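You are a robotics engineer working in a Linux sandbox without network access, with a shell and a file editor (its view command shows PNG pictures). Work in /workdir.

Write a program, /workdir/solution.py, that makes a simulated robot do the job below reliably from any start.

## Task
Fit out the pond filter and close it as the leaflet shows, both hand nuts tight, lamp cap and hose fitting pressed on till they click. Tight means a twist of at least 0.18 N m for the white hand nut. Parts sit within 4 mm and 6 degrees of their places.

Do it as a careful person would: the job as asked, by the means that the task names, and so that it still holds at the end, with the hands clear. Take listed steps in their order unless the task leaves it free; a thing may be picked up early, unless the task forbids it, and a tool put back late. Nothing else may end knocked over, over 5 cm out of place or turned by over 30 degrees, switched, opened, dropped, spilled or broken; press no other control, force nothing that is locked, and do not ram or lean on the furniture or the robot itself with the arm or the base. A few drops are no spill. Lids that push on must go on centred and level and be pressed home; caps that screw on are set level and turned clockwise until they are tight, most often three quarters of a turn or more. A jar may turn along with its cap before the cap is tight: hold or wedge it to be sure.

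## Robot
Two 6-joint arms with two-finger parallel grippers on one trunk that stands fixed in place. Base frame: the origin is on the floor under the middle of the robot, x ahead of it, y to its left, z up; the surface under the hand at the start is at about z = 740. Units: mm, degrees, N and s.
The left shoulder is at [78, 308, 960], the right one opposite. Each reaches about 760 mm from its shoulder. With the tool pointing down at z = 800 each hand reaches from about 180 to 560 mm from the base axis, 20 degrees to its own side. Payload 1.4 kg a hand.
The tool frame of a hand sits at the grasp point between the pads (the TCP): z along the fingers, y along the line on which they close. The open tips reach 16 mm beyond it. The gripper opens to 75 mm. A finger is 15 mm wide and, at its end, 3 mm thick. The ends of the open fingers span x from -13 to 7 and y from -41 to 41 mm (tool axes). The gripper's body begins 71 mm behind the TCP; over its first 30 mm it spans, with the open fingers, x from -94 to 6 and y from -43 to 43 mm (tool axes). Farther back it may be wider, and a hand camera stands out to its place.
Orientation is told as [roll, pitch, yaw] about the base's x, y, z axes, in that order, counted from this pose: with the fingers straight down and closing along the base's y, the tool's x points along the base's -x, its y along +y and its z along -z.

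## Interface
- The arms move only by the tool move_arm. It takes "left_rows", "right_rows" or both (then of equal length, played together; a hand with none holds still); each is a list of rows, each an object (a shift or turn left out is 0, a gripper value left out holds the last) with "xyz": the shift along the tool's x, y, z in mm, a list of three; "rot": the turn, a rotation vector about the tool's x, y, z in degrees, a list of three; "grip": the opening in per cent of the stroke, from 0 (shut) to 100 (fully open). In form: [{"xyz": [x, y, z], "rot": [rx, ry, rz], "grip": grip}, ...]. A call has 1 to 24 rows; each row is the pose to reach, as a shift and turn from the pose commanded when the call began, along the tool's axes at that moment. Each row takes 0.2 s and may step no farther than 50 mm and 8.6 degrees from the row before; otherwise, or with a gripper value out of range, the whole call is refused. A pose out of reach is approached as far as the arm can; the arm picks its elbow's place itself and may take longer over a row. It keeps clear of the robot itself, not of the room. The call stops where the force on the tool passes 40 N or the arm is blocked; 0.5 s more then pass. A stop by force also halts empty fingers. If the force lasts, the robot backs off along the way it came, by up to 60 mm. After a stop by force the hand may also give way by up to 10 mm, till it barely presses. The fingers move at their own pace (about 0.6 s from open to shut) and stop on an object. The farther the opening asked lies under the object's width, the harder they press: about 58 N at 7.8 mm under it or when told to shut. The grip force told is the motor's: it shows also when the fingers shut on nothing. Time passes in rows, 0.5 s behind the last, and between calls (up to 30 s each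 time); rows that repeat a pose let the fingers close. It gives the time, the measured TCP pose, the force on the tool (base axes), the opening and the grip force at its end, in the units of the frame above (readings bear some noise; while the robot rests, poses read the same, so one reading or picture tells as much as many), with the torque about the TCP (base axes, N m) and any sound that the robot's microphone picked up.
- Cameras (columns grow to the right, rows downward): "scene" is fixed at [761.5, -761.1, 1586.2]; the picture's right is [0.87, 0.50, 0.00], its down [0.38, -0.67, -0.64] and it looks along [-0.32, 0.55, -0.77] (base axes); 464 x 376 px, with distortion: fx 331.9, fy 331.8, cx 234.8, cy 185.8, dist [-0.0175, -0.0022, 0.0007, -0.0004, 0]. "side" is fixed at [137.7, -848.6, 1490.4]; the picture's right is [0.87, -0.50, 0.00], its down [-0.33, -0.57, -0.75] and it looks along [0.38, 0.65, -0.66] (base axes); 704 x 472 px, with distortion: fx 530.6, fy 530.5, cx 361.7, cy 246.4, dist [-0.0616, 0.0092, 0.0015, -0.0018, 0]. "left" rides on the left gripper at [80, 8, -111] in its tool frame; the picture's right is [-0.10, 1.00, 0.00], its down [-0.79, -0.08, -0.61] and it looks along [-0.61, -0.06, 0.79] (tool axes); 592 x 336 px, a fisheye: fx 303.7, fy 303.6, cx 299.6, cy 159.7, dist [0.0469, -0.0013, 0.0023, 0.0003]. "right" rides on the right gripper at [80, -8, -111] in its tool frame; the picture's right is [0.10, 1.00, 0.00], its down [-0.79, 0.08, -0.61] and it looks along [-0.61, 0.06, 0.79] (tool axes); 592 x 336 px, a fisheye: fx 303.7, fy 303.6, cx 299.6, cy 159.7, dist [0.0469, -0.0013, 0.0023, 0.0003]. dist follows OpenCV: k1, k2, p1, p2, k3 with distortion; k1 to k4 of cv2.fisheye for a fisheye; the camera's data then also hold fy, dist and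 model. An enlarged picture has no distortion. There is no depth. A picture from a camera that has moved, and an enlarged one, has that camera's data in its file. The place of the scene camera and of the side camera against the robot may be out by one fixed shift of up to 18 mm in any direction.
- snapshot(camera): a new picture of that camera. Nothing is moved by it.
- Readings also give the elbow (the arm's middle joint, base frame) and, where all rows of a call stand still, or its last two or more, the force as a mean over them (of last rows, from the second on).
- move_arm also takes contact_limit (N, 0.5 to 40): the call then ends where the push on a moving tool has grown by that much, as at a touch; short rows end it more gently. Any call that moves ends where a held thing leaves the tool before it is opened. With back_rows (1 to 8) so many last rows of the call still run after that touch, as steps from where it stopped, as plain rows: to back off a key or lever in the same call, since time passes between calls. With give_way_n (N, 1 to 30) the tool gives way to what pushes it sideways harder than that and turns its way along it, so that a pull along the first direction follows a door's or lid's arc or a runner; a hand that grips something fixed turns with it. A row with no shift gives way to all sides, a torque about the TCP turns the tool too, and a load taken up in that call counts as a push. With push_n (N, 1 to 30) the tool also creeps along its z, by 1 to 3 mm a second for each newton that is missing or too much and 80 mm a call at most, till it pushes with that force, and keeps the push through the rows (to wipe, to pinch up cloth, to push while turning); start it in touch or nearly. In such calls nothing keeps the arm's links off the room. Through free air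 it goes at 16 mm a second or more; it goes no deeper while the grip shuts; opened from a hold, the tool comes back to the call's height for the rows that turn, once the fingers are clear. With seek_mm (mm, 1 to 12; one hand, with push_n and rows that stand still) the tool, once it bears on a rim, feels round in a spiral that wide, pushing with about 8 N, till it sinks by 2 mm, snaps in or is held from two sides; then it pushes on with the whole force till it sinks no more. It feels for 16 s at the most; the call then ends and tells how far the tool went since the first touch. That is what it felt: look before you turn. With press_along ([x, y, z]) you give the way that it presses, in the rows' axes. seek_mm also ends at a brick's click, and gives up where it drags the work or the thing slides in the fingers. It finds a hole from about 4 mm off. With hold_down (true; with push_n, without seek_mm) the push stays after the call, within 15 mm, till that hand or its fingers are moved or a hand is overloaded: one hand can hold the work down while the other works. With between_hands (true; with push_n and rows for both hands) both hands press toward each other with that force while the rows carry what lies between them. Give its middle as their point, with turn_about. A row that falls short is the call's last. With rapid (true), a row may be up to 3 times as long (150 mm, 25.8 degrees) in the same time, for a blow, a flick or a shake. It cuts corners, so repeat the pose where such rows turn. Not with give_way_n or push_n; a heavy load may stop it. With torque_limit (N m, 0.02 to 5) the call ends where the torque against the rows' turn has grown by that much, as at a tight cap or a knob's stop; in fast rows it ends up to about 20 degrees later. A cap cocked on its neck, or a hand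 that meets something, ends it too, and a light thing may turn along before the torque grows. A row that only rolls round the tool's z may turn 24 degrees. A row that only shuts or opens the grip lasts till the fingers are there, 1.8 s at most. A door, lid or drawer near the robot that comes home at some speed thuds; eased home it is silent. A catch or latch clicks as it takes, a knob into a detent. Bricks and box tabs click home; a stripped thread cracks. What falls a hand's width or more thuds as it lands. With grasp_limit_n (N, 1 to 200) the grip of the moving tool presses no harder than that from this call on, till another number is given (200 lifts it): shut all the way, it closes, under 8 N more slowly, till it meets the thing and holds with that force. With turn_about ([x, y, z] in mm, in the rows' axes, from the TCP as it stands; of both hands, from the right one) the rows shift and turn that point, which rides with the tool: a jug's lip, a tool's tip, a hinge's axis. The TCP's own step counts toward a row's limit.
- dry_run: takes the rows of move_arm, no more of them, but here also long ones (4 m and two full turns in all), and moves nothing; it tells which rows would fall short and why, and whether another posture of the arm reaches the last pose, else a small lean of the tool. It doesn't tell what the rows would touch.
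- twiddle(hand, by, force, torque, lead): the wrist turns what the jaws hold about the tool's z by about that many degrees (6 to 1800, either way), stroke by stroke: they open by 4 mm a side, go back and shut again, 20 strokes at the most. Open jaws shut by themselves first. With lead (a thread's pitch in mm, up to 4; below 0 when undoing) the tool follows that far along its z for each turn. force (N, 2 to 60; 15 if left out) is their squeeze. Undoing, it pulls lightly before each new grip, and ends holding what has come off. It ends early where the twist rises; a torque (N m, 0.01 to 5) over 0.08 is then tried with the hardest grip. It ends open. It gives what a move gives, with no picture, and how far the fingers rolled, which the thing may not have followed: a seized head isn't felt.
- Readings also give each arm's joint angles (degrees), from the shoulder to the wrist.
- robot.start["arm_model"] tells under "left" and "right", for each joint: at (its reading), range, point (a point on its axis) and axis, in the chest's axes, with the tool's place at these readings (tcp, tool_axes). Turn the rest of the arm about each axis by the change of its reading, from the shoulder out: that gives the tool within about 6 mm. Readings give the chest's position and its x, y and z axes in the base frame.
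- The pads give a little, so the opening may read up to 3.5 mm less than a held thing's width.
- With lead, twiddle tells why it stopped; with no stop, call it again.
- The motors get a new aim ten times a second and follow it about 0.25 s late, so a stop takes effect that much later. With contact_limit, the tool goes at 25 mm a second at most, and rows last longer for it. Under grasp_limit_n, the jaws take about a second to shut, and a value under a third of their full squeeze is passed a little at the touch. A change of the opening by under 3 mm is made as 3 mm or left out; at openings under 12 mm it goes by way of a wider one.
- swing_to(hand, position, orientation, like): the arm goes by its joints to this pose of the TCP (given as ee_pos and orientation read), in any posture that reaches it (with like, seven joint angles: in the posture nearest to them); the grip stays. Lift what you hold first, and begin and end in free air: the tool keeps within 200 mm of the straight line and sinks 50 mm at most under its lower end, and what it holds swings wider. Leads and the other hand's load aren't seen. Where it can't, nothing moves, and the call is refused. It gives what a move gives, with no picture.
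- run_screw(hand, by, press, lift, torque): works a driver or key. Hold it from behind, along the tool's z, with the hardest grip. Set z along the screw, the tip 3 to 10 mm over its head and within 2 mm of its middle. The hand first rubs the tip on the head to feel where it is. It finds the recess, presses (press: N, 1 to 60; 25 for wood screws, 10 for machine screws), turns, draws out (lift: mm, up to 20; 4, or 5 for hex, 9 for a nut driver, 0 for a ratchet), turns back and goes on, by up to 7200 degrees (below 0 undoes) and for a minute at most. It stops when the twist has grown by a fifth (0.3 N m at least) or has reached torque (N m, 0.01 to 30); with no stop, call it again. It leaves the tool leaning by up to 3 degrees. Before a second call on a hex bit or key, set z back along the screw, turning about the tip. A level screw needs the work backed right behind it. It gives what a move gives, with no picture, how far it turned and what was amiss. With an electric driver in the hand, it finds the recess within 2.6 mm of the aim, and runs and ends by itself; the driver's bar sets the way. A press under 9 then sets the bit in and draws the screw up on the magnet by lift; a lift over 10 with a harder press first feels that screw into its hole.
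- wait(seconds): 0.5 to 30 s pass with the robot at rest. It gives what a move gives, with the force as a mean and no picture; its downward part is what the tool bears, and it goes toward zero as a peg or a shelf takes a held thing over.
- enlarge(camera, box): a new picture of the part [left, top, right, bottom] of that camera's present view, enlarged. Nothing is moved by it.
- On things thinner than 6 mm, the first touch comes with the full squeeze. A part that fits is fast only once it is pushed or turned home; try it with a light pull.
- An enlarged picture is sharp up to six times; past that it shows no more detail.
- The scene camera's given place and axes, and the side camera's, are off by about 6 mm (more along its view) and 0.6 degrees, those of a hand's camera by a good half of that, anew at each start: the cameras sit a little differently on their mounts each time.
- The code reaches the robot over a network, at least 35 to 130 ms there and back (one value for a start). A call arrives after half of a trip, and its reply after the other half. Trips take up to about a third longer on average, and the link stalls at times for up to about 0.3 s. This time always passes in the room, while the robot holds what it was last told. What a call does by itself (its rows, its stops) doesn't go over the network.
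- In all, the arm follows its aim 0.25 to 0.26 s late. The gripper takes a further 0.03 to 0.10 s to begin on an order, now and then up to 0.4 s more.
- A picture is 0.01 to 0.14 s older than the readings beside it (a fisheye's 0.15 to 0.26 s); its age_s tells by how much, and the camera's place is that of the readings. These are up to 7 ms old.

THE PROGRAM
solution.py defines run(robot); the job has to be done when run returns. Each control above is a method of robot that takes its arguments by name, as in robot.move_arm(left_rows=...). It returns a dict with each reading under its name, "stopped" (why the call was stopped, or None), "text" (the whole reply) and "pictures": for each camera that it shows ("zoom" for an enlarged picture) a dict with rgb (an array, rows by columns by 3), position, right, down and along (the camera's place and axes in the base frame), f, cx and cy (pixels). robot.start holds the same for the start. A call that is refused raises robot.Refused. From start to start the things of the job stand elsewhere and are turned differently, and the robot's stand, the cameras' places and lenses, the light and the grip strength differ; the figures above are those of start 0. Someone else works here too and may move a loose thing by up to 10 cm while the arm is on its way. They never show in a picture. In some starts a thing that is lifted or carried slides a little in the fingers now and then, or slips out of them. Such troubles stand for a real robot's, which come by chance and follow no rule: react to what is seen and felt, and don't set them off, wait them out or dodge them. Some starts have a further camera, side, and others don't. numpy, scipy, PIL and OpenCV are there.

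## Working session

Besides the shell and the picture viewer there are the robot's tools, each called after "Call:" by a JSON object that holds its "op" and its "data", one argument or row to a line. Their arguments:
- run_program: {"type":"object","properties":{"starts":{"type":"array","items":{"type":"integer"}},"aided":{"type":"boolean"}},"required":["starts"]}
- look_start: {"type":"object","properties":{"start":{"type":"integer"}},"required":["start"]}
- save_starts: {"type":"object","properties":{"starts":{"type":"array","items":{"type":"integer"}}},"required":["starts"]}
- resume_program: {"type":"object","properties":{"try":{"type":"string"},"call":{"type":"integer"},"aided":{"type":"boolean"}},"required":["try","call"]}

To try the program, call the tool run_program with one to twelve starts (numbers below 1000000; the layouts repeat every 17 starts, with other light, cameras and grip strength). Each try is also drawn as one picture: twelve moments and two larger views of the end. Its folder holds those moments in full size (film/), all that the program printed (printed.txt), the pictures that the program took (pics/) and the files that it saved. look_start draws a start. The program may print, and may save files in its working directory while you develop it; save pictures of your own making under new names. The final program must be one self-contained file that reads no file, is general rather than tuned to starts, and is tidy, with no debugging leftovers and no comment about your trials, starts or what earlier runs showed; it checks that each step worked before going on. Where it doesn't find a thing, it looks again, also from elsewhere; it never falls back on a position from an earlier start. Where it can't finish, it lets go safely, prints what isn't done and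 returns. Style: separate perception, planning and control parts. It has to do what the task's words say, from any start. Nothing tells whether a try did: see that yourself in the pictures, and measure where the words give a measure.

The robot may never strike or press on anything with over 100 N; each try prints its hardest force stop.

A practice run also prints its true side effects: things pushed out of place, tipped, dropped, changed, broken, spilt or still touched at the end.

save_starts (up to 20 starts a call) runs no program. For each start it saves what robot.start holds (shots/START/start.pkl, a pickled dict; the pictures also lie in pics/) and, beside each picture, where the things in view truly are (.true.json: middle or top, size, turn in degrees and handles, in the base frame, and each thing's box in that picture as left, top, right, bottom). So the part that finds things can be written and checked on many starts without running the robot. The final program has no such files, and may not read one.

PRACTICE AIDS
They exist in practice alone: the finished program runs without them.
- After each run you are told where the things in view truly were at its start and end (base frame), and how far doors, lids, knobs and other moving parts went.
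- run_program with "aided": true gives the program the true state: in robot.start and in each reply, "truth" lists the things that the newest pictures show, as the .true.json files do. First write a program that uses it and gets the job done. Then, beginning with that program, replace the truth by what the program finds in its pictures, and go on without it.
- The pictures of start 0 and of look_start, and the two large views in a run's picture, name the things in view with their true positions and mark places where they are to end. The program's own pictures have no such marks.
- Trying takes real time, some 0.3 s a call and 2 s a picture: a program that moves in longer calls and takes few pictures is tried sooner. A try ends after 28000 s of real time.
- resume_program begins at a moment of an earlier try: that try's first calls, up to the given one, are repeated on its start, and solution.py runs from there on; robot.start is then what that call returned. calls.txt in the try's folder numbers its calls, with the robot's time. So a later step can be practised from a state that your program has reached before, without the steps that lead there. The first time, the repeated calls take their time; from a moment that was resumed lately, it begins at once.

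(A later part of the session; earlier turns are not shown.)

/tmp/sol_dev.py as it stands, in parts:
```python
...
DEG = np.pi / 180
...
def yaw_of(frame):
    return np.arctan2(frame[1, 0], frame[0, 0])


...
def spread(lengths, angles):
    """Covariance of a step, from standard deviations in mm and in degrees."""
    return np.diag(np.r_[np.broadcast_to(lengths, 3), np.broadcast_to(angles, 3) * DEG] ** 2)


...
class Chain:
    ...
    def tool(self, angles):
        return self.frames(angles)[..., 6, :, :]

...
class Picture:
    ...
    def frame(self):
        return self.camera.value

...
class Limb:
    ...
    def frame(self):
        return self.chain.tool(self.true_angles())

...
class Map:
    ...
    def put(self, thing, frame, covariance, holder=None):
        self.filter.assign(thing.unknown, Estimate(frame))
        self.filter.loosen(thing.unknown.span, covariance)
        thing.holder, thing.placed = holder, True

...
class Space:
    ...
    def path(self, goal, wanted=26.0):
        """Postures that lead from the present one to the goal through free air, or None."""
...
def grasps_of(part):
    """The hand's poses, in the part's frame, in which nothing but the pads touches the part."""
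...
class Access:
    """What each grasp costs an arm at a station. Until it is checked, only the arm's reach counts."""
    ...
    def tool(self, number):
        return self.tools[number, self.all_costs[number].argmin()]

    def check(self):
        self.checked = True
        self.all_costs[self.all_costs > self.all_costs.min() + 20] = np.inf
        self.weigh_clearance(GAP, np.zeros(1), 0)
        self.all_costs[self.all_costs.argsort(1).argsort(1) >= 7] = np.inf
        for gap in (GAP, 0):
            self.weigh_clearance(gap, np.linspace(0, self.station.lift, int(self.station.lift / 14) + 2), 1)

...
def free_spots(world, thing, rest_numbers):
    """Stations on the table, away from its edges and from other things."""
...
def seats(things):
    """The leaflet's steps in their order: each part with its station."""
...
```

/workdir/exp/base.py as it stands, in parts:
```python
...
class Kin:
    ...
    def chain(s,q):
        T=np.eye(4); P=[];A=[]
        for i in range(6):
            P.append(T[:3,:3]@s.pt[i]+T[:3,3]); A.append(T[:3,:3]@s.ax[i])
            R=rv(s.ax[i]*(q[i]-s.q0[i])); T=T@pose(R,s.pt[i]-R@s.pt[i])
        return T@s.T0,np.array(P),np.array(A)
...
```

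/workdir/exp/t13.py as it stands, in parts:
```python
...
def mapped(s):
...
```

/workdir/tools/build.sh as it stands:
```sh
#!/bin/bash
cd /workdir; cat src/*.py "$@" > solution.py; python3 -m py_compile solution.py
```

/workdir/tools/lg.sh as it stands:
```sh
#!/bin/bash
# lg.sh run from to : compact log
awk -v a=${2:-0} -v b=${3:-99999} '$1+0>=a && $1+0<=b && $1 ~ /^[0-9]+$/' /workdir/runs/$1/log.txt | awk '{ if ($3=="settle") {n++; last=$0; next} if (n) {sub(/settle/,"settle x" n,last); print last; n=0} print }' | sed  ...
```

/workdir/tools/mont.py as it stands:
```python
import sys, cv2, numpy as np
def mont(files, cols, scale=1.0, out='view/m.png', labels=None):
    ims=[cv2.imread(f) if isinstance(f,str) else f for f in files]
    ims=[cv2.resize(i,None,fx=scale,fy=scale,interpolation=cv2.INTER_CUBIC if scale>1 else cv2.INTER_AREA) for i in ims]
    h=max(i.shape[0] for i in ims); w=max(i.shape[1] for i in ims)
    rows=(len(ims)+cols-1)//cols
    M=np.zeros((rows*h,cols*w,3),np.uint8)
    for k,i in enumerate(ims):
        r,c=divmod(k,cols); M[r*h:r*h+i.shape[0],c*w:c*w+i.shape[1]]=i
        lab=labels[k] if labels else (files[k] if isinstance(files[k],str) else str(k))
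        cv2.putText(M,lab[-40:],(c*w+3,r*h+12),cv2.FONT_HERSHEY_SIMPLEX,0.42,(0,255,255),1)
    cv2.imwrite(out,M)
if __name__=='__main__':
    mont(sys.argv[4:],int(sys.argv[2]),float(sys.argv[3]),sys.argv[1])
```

```bash
cd /workdir; cat src/c_robot.py src/e_filter.py; cat tools/hooks.py; cat exp/t24.py
```

```text
# The finger's profile in the tool's axes: z, thickness, and x of its slanted edge.
FINGER = ((16, 2, -5), (13, 2.5, -8), (0, 4.5, -19), (-16, 8.2, -34), (-34, 16, -46), (-50, 22.7, -75), (-62, 24, -94))
FINGER_BACK = 7.0
STROKE = 75.0
HAND_WEIGHT_AT = (-40, 0, -130)
PAD_MIDDLE = np.array([-2.0, 0.0, 6.0])


@functools.lru_cache(maxsize=64)
def hand_shape(opening):
    solids = [Box((-94, 9), both(42), (-95, -62), "hand", sharp=False),
              Round(29, (-200, -95), "hand", at(-44), sharp=False),
              Box((-15, 68), both(9), (-128, -118), "hand", sharp=False),
              Box((68, 102), both(22), (-138, -100), "hand", sharp=False)]
    for side in (-1, 1):
        rings = []
        for z, thickness, front in FINGER:
            back, inner = min(FINGER_BACK, 21.6 - z), side * (opening / 2 + 0.1)
            rings.append(np.array([(back, inner, z), (back, inner + side * thickness, z),
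                                   (front, inner + side * thickness, z), (front, inner + side * 1.2 * (z < 0), z)]))
        for lower, upper in zip(rings, rings[1:]):
            lines = [(lower[1], upper[1]), (lower[3], upper[3])] if upper[0, 2] > -60 else []
            tip = [(lower[0], lower[1]), (lower[0], lower[3])] if lower is rings[0] else []
            solids.append(Solid(np.vstack([lower, upper]), "hand", lines + tip))
        solids.append(Box((-94, 9), (side * opening / 2, side * (opening / 2 + 25)), (-74, -60), "hand", sharp=False))
    return Shape(solids)


@functools.lru_cache(maxsize=64)
def hand_balls(opening):
    """Rows of a centre and a radius, in the tool's axes, that together fill the hand."""
    balls = [(x, y, -80, 16) for x in (-80, -56, -32, -6) for y in (-28, 0, 28)]
    balls += [(-44, 0, z, 31) for z in (-108, -135)] + [(-80, 0, -102, 18)]
    balls += [(87, y, -120, 17) for y in both(7)] + [(x, 0, -122, 11) for x in (0, 20, 40, 60)]
    levels, thicknesses, fronts = np.array(FINGER[::-1], float).T
    for z, count in ((14.5, 3), (9, 4), (2, 5), (-6, 5), (-16, 5), (-27, 4), (-40, 4), (-59, 5)):
        radius = np.interp(z, levels, thicknesses) / 2 + 0.3
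        for x in np.linspace(np.interp(z, levels, fronts) + radius, FINGER_BACK - radius + 0.5, count):
            balls += [(x, y, z, radius) for y in both(opening / 2 + radius)]
    return np.array(balls, float)


def rod(start, end, radius, material):
    way = np.subtract(end, start)
    across = unit(np.cross(way, Y))
    frame = pose(start, np.column_stack([across, np.cross(unit(way), across), unit(way)]))
    return Round(radius, (0, np.linalg.norm(way)), material, frame, sharp=False)


# By the number of the joint that carries them: the arm's links as seen, and balls that fill them.
LINK_SHAPES = {1: Shape([rod((0, 0, -30), (0, 0, 300), 38, "any")]),
               2: Shape([rod((-20, 0, 55), (275, 0, 60), 36, "any")]),
               3: Shape([rod((-10, 0, 0), (60, 0, 0), 34, "hand"), rod((74, 0, -30), (74, 0, 98), 34, "hand")])}
LINK_BALLS = {1: np.array([(0, 0, z, 48) for z in (140, 200, 264)], float),
              2: np.array([(x, 0, 60, 42) for x in (20, 65, 110, 155, 200, 245)], float),
              3: np.array([(74, 0, 0, 42), (74, 0, 68, 45)], float)}
TRUNK = Shape([Box((-100, 162), both(420), (793, 857), "hand", sharp=False),
               Round(45, (857, 1700), "hand", sharp=False)]
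              + [Round(55, (857, 965), "hand", at(60, y), sharp=False) for y in both(300)])

# ======================================================================================
# Perception: the filter
# ======================================================================================

STATE_SIZE = 330


class Estimate:
    """A frame, and the step that it takes for each change of the filter's state."""

    def __init__(self, frame, slopes=None):
        self.frame = frame
        self.slopes = np.zeros((6, STATE_SIZE)) if slopes is None else slopes

    def __matmul__(self, other):
        return Estimate(self.frame @ other.frame, adjoint(inverse(other.frame)) @ self.slopes + other.slopes)

    def inverse(self):
        return Estimate(inverse(self.frame), -adjoint(self.frame) @ self.slopes)


class Unknown:
    """A frame or a vector that the filter estimates."""

    def __init__(self, value, span):
        self.value, self.span = value, span

    def estimate(self):
        result = Estimate(self.value)
        result.slopes[:, self.span] = np.eye(6)
        return result

    def correct(self, change):
        own = change[self.span]
        self.value = nudged(self.value, own) if self.value.ndim == 2 else self.value + own


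class Filter:
    """An extended Kalman filter over poses and calibration."""

    def __init__(self):
        self.covariance = np.zeros((STATE_SIZE, STATE_SIZE))
        self.unknowns = []

    def add(self, value, covariance):
        first = self.unknowns[-1].span.stop if self.unknowns else 0
        self.unknowns.append(Unknown(value, slice(first, first + len(covariance))))
        self.loosen(self.unknowns[-1].span, covariance)
        return self.unknowns[-1]

    def doubt(self, estimate):
        return estimate.slopes @ self.covariance @ estimate.slopes.T

    def loosen(self, span, covariance):
        self.covariance[span, span] += covariance

    def fade(self, span, share):
        self.covariance[span] *= share
        self.covariance[:, span] *= share

    def assign(self, unknown, estimate):
        shared, own = estimate.slopes @ self.covariance, self.doubt(estimate)
        self.covariance[unknown.span], self.covariance[:, unknown.span] = shared, shared.T
        self.covariance[unknown.span, unknown.span] = own
        unknown.value = estimate.frame

    def update(self, estimate, information, gradient, noise):
        """Takes in a fit of the estimate that was made with its doubt and this noise as the prior."""
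        shared = estimate.slopes @ self.covariance
        weight = np.linalg.solve(np.eye(6) + information @ (shared @ estimate.slopes.T + noise), information)
        self.covariance -= shared.T @ (weight + weight.T) @ shared / 2
        for unknown in self.unknowns:
            unknown.correct(gradient @ shared)


class Limb:
    """Where an arm truly is: its readings, corrected for each joint's offset, sag, play and drift."""

    DRIFT = 0.2 * DEG
    SAG = np.array([0, -0.4, 0, -1, -2, 0]) * DEG

    def __init__(self, name, start, kalman):
        self.name, self.filter = name, kalman
        self.chain = Chain(start["arm_model"][name], np.round(start["chest position"]))
        self.angles, self.play = None, np.zeros(6)
        deviations = np.r_[[2.0] * 6, (0, 0.5, 0.5, 0.8, 1, 1), [0.1] * 6, [self.DRIFT / DEG] * 6] * DEG
        self.errors = kalman.add(np.r_[np.zeros(6), self.SAG, np.zeros(12)], np.diag(deviations ** 2))
        self.read(start)
        told = inverse(self.chain.tool(self.angles)) @ Picture(start["pictures"][name]).told
        self.mount = kalman.add(told, spread(3, 0.3))

    def read(self, reply):
        turn = Rotation.from_euler("xyz", reply[self.name + "_orientation"], degrees=True).as_matrix()
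        told = pose(reply[self.name + "_ee_pos"], turn @ FINGERS_DOWN)
        self.move_to(self.chain.read(reply[self.name + "_joint angles"], told))
        self.opening = reply[self.name + "_gripper_width"]

    def move_to(self, angles):
        if self.angles is not None:
            travel = angles - self.angles
            self.play = np.clip(self.play + travel / (0.15 * DEG), -1, 1)
            self.shake(np.exp(-(np.linalg.norm(travel) / (40 * DEG)) ** 0.6))
        self.angles = angles

    def shake(self, kept=0.3):
        """Forgets some of the drift, as after a move or a push."""
        drift = slice(self.errors.span.stop - 6, self.errors.span.stop)
        self.errors.value[-6:] *= kept
        self.filter.fade(drift, kept)
        self.filter.loosen(drift, np.eye(6) * self.DRIFT ** 2 * (1 - kept ** 2))

    def error_terms(self, angles):
        load = self.chain.levers(angles, HAND_WEIGHT_AT) / 300
        return np.hstack([np.eye(6), np.diag(load), np.diag(self.play), np.eye(6)])

    def true_angles(self, readings=None):
        readings = self.angles if readings is None else readings
        return readings + self.error_terms(readings) @ self.errors.value

    def readings_for(self, angles):
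        guess = angles - self.errors.value[:6]
        return angles - self.error_terms(guess) @ self.errors.value

    def room(self, postures):
        return self.chain.room(postures - self.errors.value[:6])

    def within_limits(self, postures):
        offset = self.true_angles() - self.angles
        offset[2] = 0
        return np.clip(postures, self.chain.limits[:, 0] + offset, self.chain.limits[:, 1] + offset)

    def estimate(self):
        angles = self.true_angles()
        result = Estimate(self.chain.tool(angles))
        result.slopes[:, self.errors.span] = self.chain.jacobian(angles) @ self.error_terms(self.angles)
        return result

    @property
    def frame(self):
        return self.chain.tool(self.true_angles())

    def bodies(self, posture=None):
        frames = self.chain.frames(self.true_angles() if posture is None else posture)
        return [(hand_shape(round(self.opening * 2) / 2), frames[6])] + [(LINK_SHAPES[k], frames[k]) for k in LINK_SHAPES]



# ---- development only
import pickle, time, sys, os, json, traceback
np.set_printoptions(precision=1, suppress=True, linewidth=200)
DEV = dict(calls=0, time=0.0, out=None, job=None, pic=0)
class Recorder:
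    def __init__(self, robot):
        self._robot = robot; self.start = robot.start; self.Refused = robot.Refused
        self.file = open('replies.pkl', 'wb'); pickle.dump(('start', {}, robot.start), self.file)
    def __getattr__(self, name):
        def call(**k):
            r = getattr(self._robot, name)(**k); DEV['calls'] += 1; DEV['time'] = r.get('time_s', DEV['time'])
            slim = dict(r); slim['pictures'] = {n: {a: b for a, b in p.items() if a != 'rgb'} for n, p in r['pictures'].items() if n == 'zoom'}
            pickle.dump((name, k, slim), self.file); self.file.flush()
            extra = [l for l in r['text'].split('\n') if name != 'enlarge' and not l.startswith(('left', 'right', 'time_s', 'chest'))]
            if r['stopped'] or extra: say('  reply', r['stopped'], extra)
            return r
        return call
def say(*a):
    if DEV['out'] is None: DEV['out'] = open('log.txt', 'w')
    print('%4d %5.0f' % (DEV['calls'], DEV['time']), *[round(float(x), 2) if isinstance(x, (float, np.floating)) else x for x in a], file=DEV['out'], flush=True)
def dump(job):
    W = job.world; nm = lambda h: None if h is None else h.name
    return dict(cov=W.filter.covariance.copy(), values=[u.value.copy() for u in W.filter.unknowns], done=list(job.done), calls=DEV['calls'],
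        things={n: (nm(t.holder), t.placed) for n, t in W.things.items()}, start=DEV['start'],
        limbs={n: (l.angles, l.play, l.opening) for n, l in W.limbs.items()},
        arms={l.name: ((a.drag.values.copy(), a.drag.covariance.copy()), a.command, a.command_is_exact) for l, a in job.rig.arms.items()})
def restore(job, s):
    W = job.world; W.filter.covariance = s['cov']; job.done = s['done']
    for u, v in zip(W.filter.unknowns, s['values']): u.value = v
    for n, (h, p) in s['things'].items(): W.things[n].holder = W.limbs.get(h) or W.things.get(h); W.things[n].placed = p
    for n, l in W.limbs.items():
        l.angles, l.play, l.opening = s['limbs'][n]; a = job.rig.arms[l]; (a.drag.values, a.drag.covariance), a.command, a.command_is_exact = s['arms'][n]
def encode(x):
    if isinstance(x, Limb): return ('@limb', x.name)
    if isinstance(x, Thing): return ('@thing', x.name)
    if isinstance(x, Map): return ('@map',)
    if isinstance(x, Picture): return ('@picture', x.number)
    if isinstance(x, dict): return {k: encode(v) for k, v in x.items() if k not in ('rgb', 'pictures', 'text')}
    if isinstance(x, (tuple, list)): return type(x)(encode(v) for v in x)
    return x
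def recorded(cls, method):
    original = getattr(cls, method)
    def wrapper(*a, **k):
        if DEV.get('events') and not DEV.get('depth'):
            pickle.dump((DEV['calls'], method, encode(a), encode(k)), DEV['events']); DEV['events'].flush()
        DEV['depth'] = DEV.get('depth', 0) + 1
        try: result = original(*a, **k)
        finally: DEV['depth'] -= 1
        if method == 'picture': result.number = DEV['calls']
        return result
    setattr(cls, method, wrapper)
for _m in ('picture', 'track', 'observe', 'observe_fingers', 'clamp', 'hand_over', 'put'): recorded(Map, _m)
for _m in ('read', 'move_to', 'shake'): recorded(Limb, _m)
def note(kind, *a):
    if kind == 'track':
        p, thing, f, f.merit, which = a
        if not hasattr(p, 'drawn'): p.drawn = np.clip(p.rgb[:, :, ::-1], 0, 255).astype(np.uint8).copy()
        if hasattr(f, 'outline'):
            for u, t in zip(f.outline.pixels(inverse(p.frame) @ f.frame), f.trust):
                cv2.circle(p.drawn, tuple(np.round(u * 8).astype(int)), 8, (0, 255, 0) if t > .5 else (0, 0, 255), -1, cv2.LINE_AA, 3)
        os.makedirs('ov', exist_ok=True); cv2.imwrite('ov/%04d.jpg' % p.number, p.drawn[::-1, ::-1], [cv2.IMWRITE_JPEG_QUALITY, 90])
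        s = step_between(thing.frame, f.frame)
        say('   track', p.limb.name[0], thing.name, 'sup %.2f mer %.2f n %d' % (f.support, f.merit, f.count), 'WIDE' * which, s[:3], s[3:] / DEG)
    elif kind in ('inspect', 'left'):
        t = a[0]; e = t.thing.estimate()
        if t.station.holder: e = t.station.holder.estimate().inverse() @ e
        fr = inverse(t.station.local) @ e.frame @ inverse(t.twin); s = step_between(np.eye(4), fr); sd = np.sqrt(np.diag(t.world.filter.doubt(e)))
        say('  ' + kind, t.thing.name, s[:3], s[3:] / DEG, 'sd', sd[:3], sd[3:] / DEG, 'grip', step_between(inverse(t.thing.unknown.value), t.grip) / np.r_[1, 1, 1, DEG, DEG, DEG] if kind == 'inspect' else '')
    elif kind == 'begin':
        job, name = a; say('== BEGIN', name, 'cpu %.0f' % time.process_time())
        pickle.dump(dump(job), open('state_%d.pkl' % DEV['calls'], 'wb'))
        if not DEV.get('events'): DEV['events'] = open('events.pkl', 'wb'); pickle.dump(dump(job), DEV['events'])
        if name == DEV.get('until'): raise SystemExit
    else: say(' ', kind, *a)
def run(robot):
    config = json.load(open('/workdir/dev.json')); DEV['until'] = config.get('until')
    state = pickle.load(open(config['state'][os.getcwd().split('start')[-1]], 'rb')) if 'arm_model' not in robot.start or robot.start['time_s'] > 0 else None
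    robot = Recorder(robot)
    if state: robot.start = state['start']; DEV['calls'] = state['calls']
    DEV['start'] = robot.start
    job = DEV['job'] = Job(robot)
    if state: restore(job, state)
    if state and 'nut 1' not in job.done and state['calls'] in (597, 626):
        for n in ('nut 1', 'nut 2'): job.world.filter.loosen(job.things[n].unknown.span, spread(0, (0, 0, 12)))
    try:
        if 'script' in config: globals().update(job=job, robot=robot); exec(open(config['script']).read(), globals())
        else: job.run()
    except SystemExit: pass
    except Exception: say(traceback.format_exc()); print(traceback.format_exc()[-300:])
    pickle.dump(dump(job), open('state_%d.pkl' % DEV['calls'], 'wb'))
    print('done', len(job.done), 'calls', DEV['calls'], 'cpu %.0f' % time.process_time())
import sys; sys.path[:0]=['/workdir/exp']
from t13 import *
for s in map(int,sys.argv[1:]):
    W=mapped(s); T=W.things; S=seats(T); th=T['hose fitting']; F=th.frame.copy()
    for n in list(S)[:15]: W.put(T[n],S[n].local,spread(1,.2),S[n].holder)
    print('== start',s,T['tank'].frame[:2,3].round(),round(yaw_of(T['tank'].frame)/DEG),F[:2,3].round())
    for yaw in (0,90,180,270):
        W.put(th,upright(np.r_[F[:2,3],TABLE_Z],yaw*DEG+.3)@th.shape.rests[1],spread(1,.2))
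        t0=time.time(); th.route=None; leg=first_leg(W,th,Station(None,th.frame),S['hose fitting']); r=th.route
        print('  ',yaw,'%.1fs'%(time.time()-t0),r and (' > '.join('%s %s %d'%(a[0],p,k) for a,p,k in r[0]),float(r[1])))
```

View /workdir/start0/pics/000_side.png

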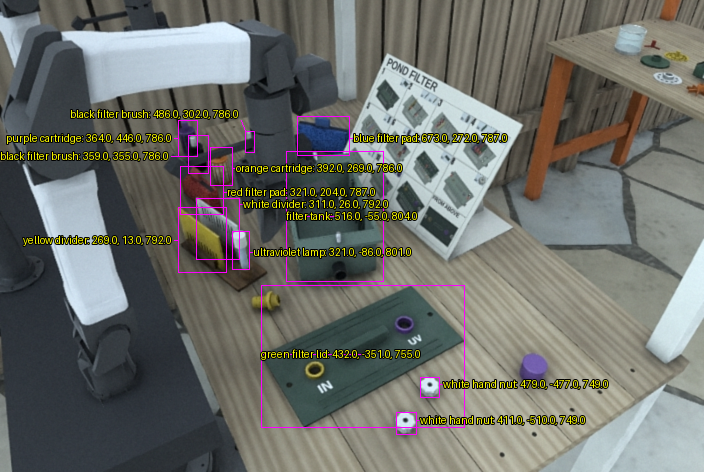

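```bash
cd /workdir; cat exp/t13.py exp/t23.py exp/t22.py; ls /tmp/*.pkl 2>/dev/null; ls shots | head -30
```

```text
import sys; sys.path[:0]=['/workdir/exp']
from t11 import *
import os
def mapped(s):
    f=f'/tmp/map{s}.pkl'
    W,gen=replay(f'runs/008_start{s}/log.pkl',parts)
    if not os.path.exists(f):
        V,P=test(s); pickle.dump(({n:t.frame for n,t in V.things.items()},{n:l.errors.value for n,l in V.limbs.items()}),open(f,'wb'))
    F,E=pickle.load(open(f,'rb')); list(gen)
    for n in F: W.put(W.things[n],F[n],spread(1,.2))
    for n in E: W.limbs[n].errors.value=E[n]
    return W
if __name__=='__main__':
  for s in map(int,sys.argv[1:]):
    W=mapped(s); T=W.things; print('== start',s,T['tank'].frame[:2,3],yaw_of(T['tank'].frame)/DEG)
    for n,tg in seats(T).items():
        t0=time.time(); t=T[n]
        t.route=None; leg=first_leg(W,t,Station(None,t.frame),tg,askew_rests(T['tank']) if n=='lid' else [])
        r=t.route
        print(' %-16s'%n,t.frame[:2,3].round(),'%.1fs'%(time.time()-t0),r and (' > '.join('%s %s %d'%(a[0],p[:2],k) for a,p,k in r[0]),float(r[1])))
        W.put(t,tg.local,spread(1,.2),tg.holder)
import sys; sys.path[:0]=['/workdir/tools','/workdir/exp']
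from replay import *
from t22 import load
W=load('/workdir/runs/027_start5/state_1043.pkl'); th=W.things['hose fitting']; seat=seats(W.things)['hose fitting']
G=grasps_of(th.part); print(len(G), len(th.shape.rests),[r[2,2].round(2) for r in th.shape.rests])
print(th.frame)
desc=lambda g:'w%d z%.0f a%.0f'%(g.width,apply(g.tool,PAD_MIDDLE)[2],np.degrees(np.arctan2(g.tool[0,2],-g.tool[2,2])))
for nm,st in (('source',Station(None,th.frame)),('seat',seat)):
    for l in W.limbs.values():
        a=Access(W,l,th,st,G); n0=np.isfinite(a.costs).sum(); a.check()
        print(nm,l.name,n0,[(desc(g),round(float(c),1)) for g,c in zip(G,a.costs) if np.isfinite(c)])
import sys; sys.path[:0]=['/workdir/tools']
from replay import *
def load(path):
    s=pickle.load(open(path,'rb')); W=Map(s['start'],job_parts()); W.filter.covariance=s['cov']
    for u,v in zip(W.filter.unknowns,s['values']): u.value=v
    for n,(h,p) in s['things'].items(): W.things[n].holder=W.limbs.get(h) or W.things.get(h); W.things[n].placed=p
    for n,l in W.limbs.items(): l.angles,l.play,l.opening=s['limbs'][n]
    return W
if __name__=='__main__':
  for f in sys.argv[1:]:
    W=load('/workdir/runs/'+f); T=W.things['tank'].frame; print(f,T[:3,3],T[2,:2]/DEG)
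    for n,t in W.things.items():
        if t.holder is W.things['tank']: print('  ',n,t.unknown.value[:3,3].round(1),end='')
    print()
/tmp/map0.pkl
/tmp/map1.pkl
/tmp/map2.pkl
/tmp/map4.pkl
/tmp/map5.pkl
/tmp/map7.pkl
/tmp/map8.pkl
/tmp/tankP.pkl
/tmp/tankV.pkl
0
1
10
11
12
13
14
15
16
2
3
4
5
6
7
8
9
```

```bash
cd /workdir; tools/build.sh tools/hooks.py; cat tools/replay.py | head -40; cat > exp/t25.py <<'E'
import sys; sys.path[:0]=['/workdir/exp']
from t13 import *
ang=lambda g:round(np.degrees(np.arctan2(g.tool[0,2],-g.tool[2,2])))
def best_by_angle(a,G):
    d={}
    for g,c in zip(G,a.costs):
        if np.isfinite(c) and g.width==23: d[ang(g)]=min(d.get(ang(g),99),c+g.cost)
    return d
fmt=lambda d:' '.join('%d:%.0f'%(k,d[k]) for k in sorted(d))
for s in map(int,sys.argv[1:]):
    W=mapped(s); T=W.things; S=seats(T); th=T['hose fitting']; F=th.frame.copy(); G=grasps_of(th.part)
    for n in list(S)[:15]: W.put(T[n],S[n].local,spread(1,.2),S[n].holder)
    print('== start',s,T['tank'].frame[:2,3].round(),round(yaw_of(T['tank'].frame)/DEG),F[:2,3].round(), np.degrees(W.limbs['left'].chain.limits).round().tolist() if s==0 else '')
    if s==0: print(sorted({ang(g) for g in G if g.width==23}))
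    for l in W.limbs.values():
        a=Access(W,l,th,S['hose fitting'],G); a.all_costs[a.all_costs<np.inf]*=.3; a.check(); print(' seat',l.name,fmt({k:v for k,v in best_by_angle(a,G).items() if abs(k)>40}))
    for rest in (0,1):
      spots=free_spots(W,th,[rest])
      for l in W.limbs.values():
        D={}
        for st in spots:
            a=Access(W,l,th,st,G); a.all_costs[a.all_costs<np.inf]*=.3; a.check()
            for k,v in best_by_angle(a,G).items(): D[k]=min(D.get(k,99),v)
        print(' rest',rest,len(spots),l.name,fmt({k:v for k,v in D.items() if abs(k)>40}))
E
time python exp/t25.py 0 4 5
```

```text
import sys; sys.path[:0]=['/workdir/tools']
import dev
from dev import *
def loadall(path):
    L=[]; f=open(path,'rb')
    while True:
        try: L.append(pickle.load(f))
        except (EOFError,pickle.UnpicklingError): return L
def events(run):
    """yields (call, method, args, kwargs, map); the caller runs them with execute()"""
    run='/workdir/runs/'+run; E=loadall(run+'/events.pkl'); s=E[0]; W=Map(s['start'],job_parts()); W.filter.covariance=s['cov']
    for u,v in zip(W.filter.unknowns,s['values']): u.value=v
    for n,(h,p) in s['things'].items(): W.things[n].holder=W.limbs.get(h) or W.things.get(h); W.things[n].placed=p
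    for n,l in W.limbs.items(): l.angles,l.play,l.opening=s['limbs'][n]
    files=sorted(glob.glob(run+'/pics/*_zoom.png'),key=lambda f:int(f.split('/')[-1].split('_')[0])); n=sum(e[1]=='picture' for e in E[1:]); files=iter(files[len(files)-n:]); P={}
    def dec(x):
        if isinstance(x,tuple) and x and isinstance(x[0],str) and x[0][0]=='@':
            return W if x[0]=='@map' else {'@limb':W.limbs,'@thing':W.things,'@picture':P}[x[0]][x[1]]
        if isinstance(x,(tuple,list)): return type(x)(dec(v) for v in x)
        return x
    for call,m,a,k in E[1:]:
        a=dec(a)
        if m=='picture':
            p=W.picture(a[1],dict(a[2],rgb=cv2.imread(next(files))[:,:,::-1].copy())); p.number=call; P[call]=p
            for old in sorted(P)[:-14]: del P[old]
            yield call,m,(p,),{},W
        elif m in('read','move_to','shake'): getattr(a[0],m)(*a[1:],**k)
        else: yield call,m,a[1:],{x:dec(y) for x,y in k.items()},W
def views(run,want,least=0.0):
    """replays a run and collects the views of things whose name holds `want`"""
    out=[]; last={}
    def note(kind,*a):
        if kind=='track': last['fit']=a[2]
    dev.note=note
    for call,m,a,k,W in events(run):
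        if m=='picture': continue
        last.clear(); getattr(W,m)(*a,**k)
        if m=='track' and want in a[1].name and 'fit' in last and last['fit'].support>least:
            p=copy.copy(a[0]); others=W.bodies(a[0],a[1]); p.camera=Unknown(p.frame.copy(),None)
            out.append(dict(pic=p,frame=a[1].frame.copy(),others=others,name=a[1].name,call=call,run=run,support=last['fit'].support))
== start 0 [522. -64.] -109 [ 349. -194.] [[-173.0, 148.0], [-88.0, 118.0], [-69.0, 85.0], [-88.0, 88.0], [-88.0, 88.0], [-118.0, 118.0]]
[-98, -90, -82, -75, -68, -60, -53, -45, -38, -30, -23, -15, -7, 0, 7, 15, 23, 30, 38, 45, 53, 60, 68, 75, 82, 90, 98, 105, 112, 120, 128, 135]
 seat left -45:5 45:2 53:3 60:3 68:4 75:4 82:5 90:6 98:11
 seat right 45:2 53:2 60:3 68:4 75:4 82:5 90:6 98:9
 rest 0 15 left -53:2 -45:1 45:1 53:1 60:2
 rest 0 15 right -53:2 -45:1 45:1 53:1 60:1
 rest 1 180 left -98:2 -90:3 -82:2 -75:3 -68:4 -60:4 -53:4 68:2 75:2 82:2 90:2 98:2 105:2 112:2 120:3 128:3 135:4
 rest 1 180 right -98:2 -90:3 -82:2 -75:3 -68:4 -60:4 -53:4 60:3 68:3 75:2 82:2 90:2 98:2 105:2 112:2 120:3 128:3 135:4
== start 4 [465.  25.] -87 [646. -68.] 
 seat left -53:5 -45:2 45:2 53:3 60:3 68:4 75:5 82:5 90:8
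 seat right -53:4 -45:2 45:2 53:2 60:3 68:4 75:4 82:5 90:6 98:9
 rest 0 15 left -53:2 -45:1 45:1 53:1 60:1
 rest 0 15 right -53:2 -45:1 45:1 53:1 60:3
 rest 1 180 left -98:2 -90:3 -82:2 -75:3 -68:4 -60:4 -53:4 60:3 68:3 75:2 82:2 90:2 98:2 105:2 112:2 120:3 128:3 135:4
 rest 1 180 right -98:2 -90:3 -82:2 -75:3 -68:4 -60:4 -53:4 68:2 75:2 82:2 90:2 98:2 105:2 112:2 120:3 128:3 135:4
== start 5 [412.  40.] -92 [ 212. -377.] 
 seat left -53:5 -45:2 45:2 53:3 60:3 68:4 75:5 82:6
 seat right -53:4 -45:2 45:2 53:2 60:3 68:4 75:5 82:5 90:7
 rest 0 15 left -53:2 -45:1 45:1 53:1 60:3
 rest 0 15 right -53:2 -45:1 45:1 53:1 60:2
 rest 1 180 left -98:2 -90:3 -82:2 -75:3 -68:4 -60:4 -53:4 68:2 75:2 82:2 90:2 98:2 105:2 112:2 120:3 128:3 135:4
 rest 1 180 right -98:2 -90:3 -82:2 -75:3 -68:4 -60:4 -53:4 60:3 68:2 75:2 82:2 90:2 98:2 105:2 112:2 120:3 128:3 135:4
real	0m59.562s
user	1m12.179s
sys	0m0.464s
```

```bash
cd /workdir; cp -r src backups/src_c7a; cat tools/ed.py; ls runs/027_start5/ov | tail -5; ls runs/027_start5/pics | tail -3; tools/lg.sh 027_start5 1000 1050 170 | tail -40
```

```text
def sub(path, old, new, count=1):
    path = path if "/" in path else "/workdir/src/" + path
    s = open(path).read(); assert old in s, (path, old); open(path, "w").write(s.replace(old, new, count))
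def between(path, start, end, new):
    """replaces from the start marker up to (not including) the end marker (None: to the end of the file)"""
    path = path if "/" in path else "/workdir/src/" + path
    s = open(path).read(); a = s.index(start); b = s.index(end, a + 1) if end else len(s)
    open(path, "w").write(s[:a] + new + s[b:])
1031.jpg
1037.jpg
1038.jpg
1042.jpg
1043.jpg
982_zoom.png
991_zoom.json
991_zoom.png
1006 2014 shut 23.0 24
1012 2035 track r lid sup 0.82 mer 0.82 n 511 [ 0.2 -0.6 0.9] [ 0. -0.1 -0. ]
1012 2035 track r lamp sup 0.90 mer 0.90 n 101 [0.7 0.3 0.2] [ 0.2 -0.4 -0. ]
1013 2035 track l tank sup 1.00 mer 1.00 n 167 [ 0.1 -0.1 0. ] [ 0. -0. 0.]
1013 2035 track l lid sup 0.93 mer 0.93 n 472 [ 0.9 0.5 -1.2] [ 0. -0. 0.]
1013 2035 track l lamp sup 0.81 mer 0.81 n 124 [ 0.1 0.1 -0.6] [-0.2 -0.2 -0. ]
1013 2035 inspect lamp [ -5.9 2.7 103.4] [0.3 1.4 0. ] sd [0.2 0.2 0.2] [0.1 0.1 0.7] grip [-0.3 0.2 1.7 0.4 -0.5 0.1]
1015 2040 settle x2 [-1. -0.9 0. 0.3 0.4 0. ]
1016 2040 track r lid sup 0.90 mer 0.90 n 521 [-0.6 0.7 0.8] [ 0.1 0.1 -0. ]
1016 2040 track r lamp sup 0.83 mer 0.83 n 88 [-0.5 -0.9 0.2] [-0.5 0.3 0. ]
1017 2040 track l tank sup 1.00 mer 1.00 n 184 [ 0.3 -0.1 0.1] [ 0. -0. 0.]
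1017 2040 track l lid sup 0.94 mer 0.94 n 479 [ 0.2 0. -0.1] [ 0. -0. -0.]
1017 2040 track l lamp sup 0.90 mer 0.90 n 111 [-0. 0.1 -0.2] [-0.1 -0.1 -0. ]
1017 2040 inspect lamp [ 1.7 1.9 87. ] [ 0.5 -0.4 -0.4] sd [0.2 0.3 0.2] [0.2 0.1 0.7] grip [-0.4 0.2 1.6 0.4 0. 0.1]
1024 2052 settle x8 [-2.1 0.7 0.1 0.7 0.8 -0.1]
1026 2056 dropped 81.6 73.88
1029 2062 settle x1 [-0.8 0.7 -0. 0.4 0.5 -0. ]
1030 2062 track r lid sup 0.92 mer 0.92 n 466 [-0.3 0.3 1. ] [ 0. 0.2 -0.1]
1030 2062 track r lamp sup 0.88 mer 0.88 n 59 [0.2 0.2 0. ] [ 0.1 -0.1 -0. ]
1031 2062 track l tank sup 1.00 mer 1.00 n 269 [-0.5 0.3 0. ] [-0. 0. 0.]
1031 2062 track l lid sup 0.93 mer 0.93 n 483 [ 0.3 0.2 -0.3] [ 0. -0. -0.]
1031 2062 track l lamp sup 0.72 mer 0.72 n 38 [ 0.4 0.3 -0.4] [ 0.1 -0.1 0. ]
1031 2062 inspect lamp [-0.1 -0.3 16.1] [-0.3 -0.1 0.3] sd [0.3 0.4 0.2] [0.2 0.1 0.7] grip [-0.5 0.2 1.8 0.4 -0.2 0.1]
1032 2065 settle x2 [-0.1 0.1 0.3 0.4 0.3 -0. ]
1033 2067 dropped 11 3.08
1035 2070 press 4.0 [ -0.8 -1. 5.8 -10. 130. 10. ] [408.3 -42.6 882.1]
1036 2071 seated 1.76
1037 2071 track r lid sup 0.91 mer 0.91 n 408 [-0.4 -0.1 0.7] [-0.1 0.2 -0.1]
1037 2071 track r lamp sup 0.81 mer 0.81 n 40 [-0. 0.1 0.1] [ 0.1 -0. -0. ]
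1038 2071 track l tank sup 1.00 mer 1.00 n 263 [0.2 0.1 0.3] [-0. -0. 0.]
1038 2071 track l lid sup 0.87 mer 0.87 n 462 [ 0.4 0.2 -0.2] [ 0. -0. -0.]
1038 2071 inspect lamp [0.6 0.8 1.5] [ 0.2 0. -0.4] sd [0.5 0.7 0.3] [0.3 0.2 0.7] grip [-0.4 0.2 1.7 0.4 -0.2 0.1]
1042 2078 track r lid sup 0.79 mer 0.79 n 488 [-0. -1.8 0.9] [-0. -0.1 0.1]
1042 2078 track r lamp sup 0.98 mer 0.98 n 44 [0.1 0.6 1. ] [-0. -0.2 0. ]
1043 2078 track l tank sup 0.99 mer 0.99 n 265 [-0.1 -0. 0. ] [-0. -0. 0.]
1043 2078 track l lid sup 0.94 mer 0.94 n 513 [ 0. 0.1 -0.1] [ 0. -0. 0.]
1043 2078 track l lamp sup 1.00 mer 1.00 n 42 [-0.4 -0. -0.3] [-0.8 0.9 -0. ]
1043 2078 left lamp [0.8 0.5 2.4] [ 0.9 -0.8 -0.4] sd [0.7 0.8 0.5] [0.3 0.3 1.3] grip 
1043 2078 == BEGIN hose fitting cpu 37
1043 2078 Traceback (most recent call last):
```

```bash
cd /workdir; python tools/mont.py view/m.png 2 1 runs/027_start5/ov/1042.jpg runs/027_start5/ov/1043.jpg
```

```text
(no output)
```

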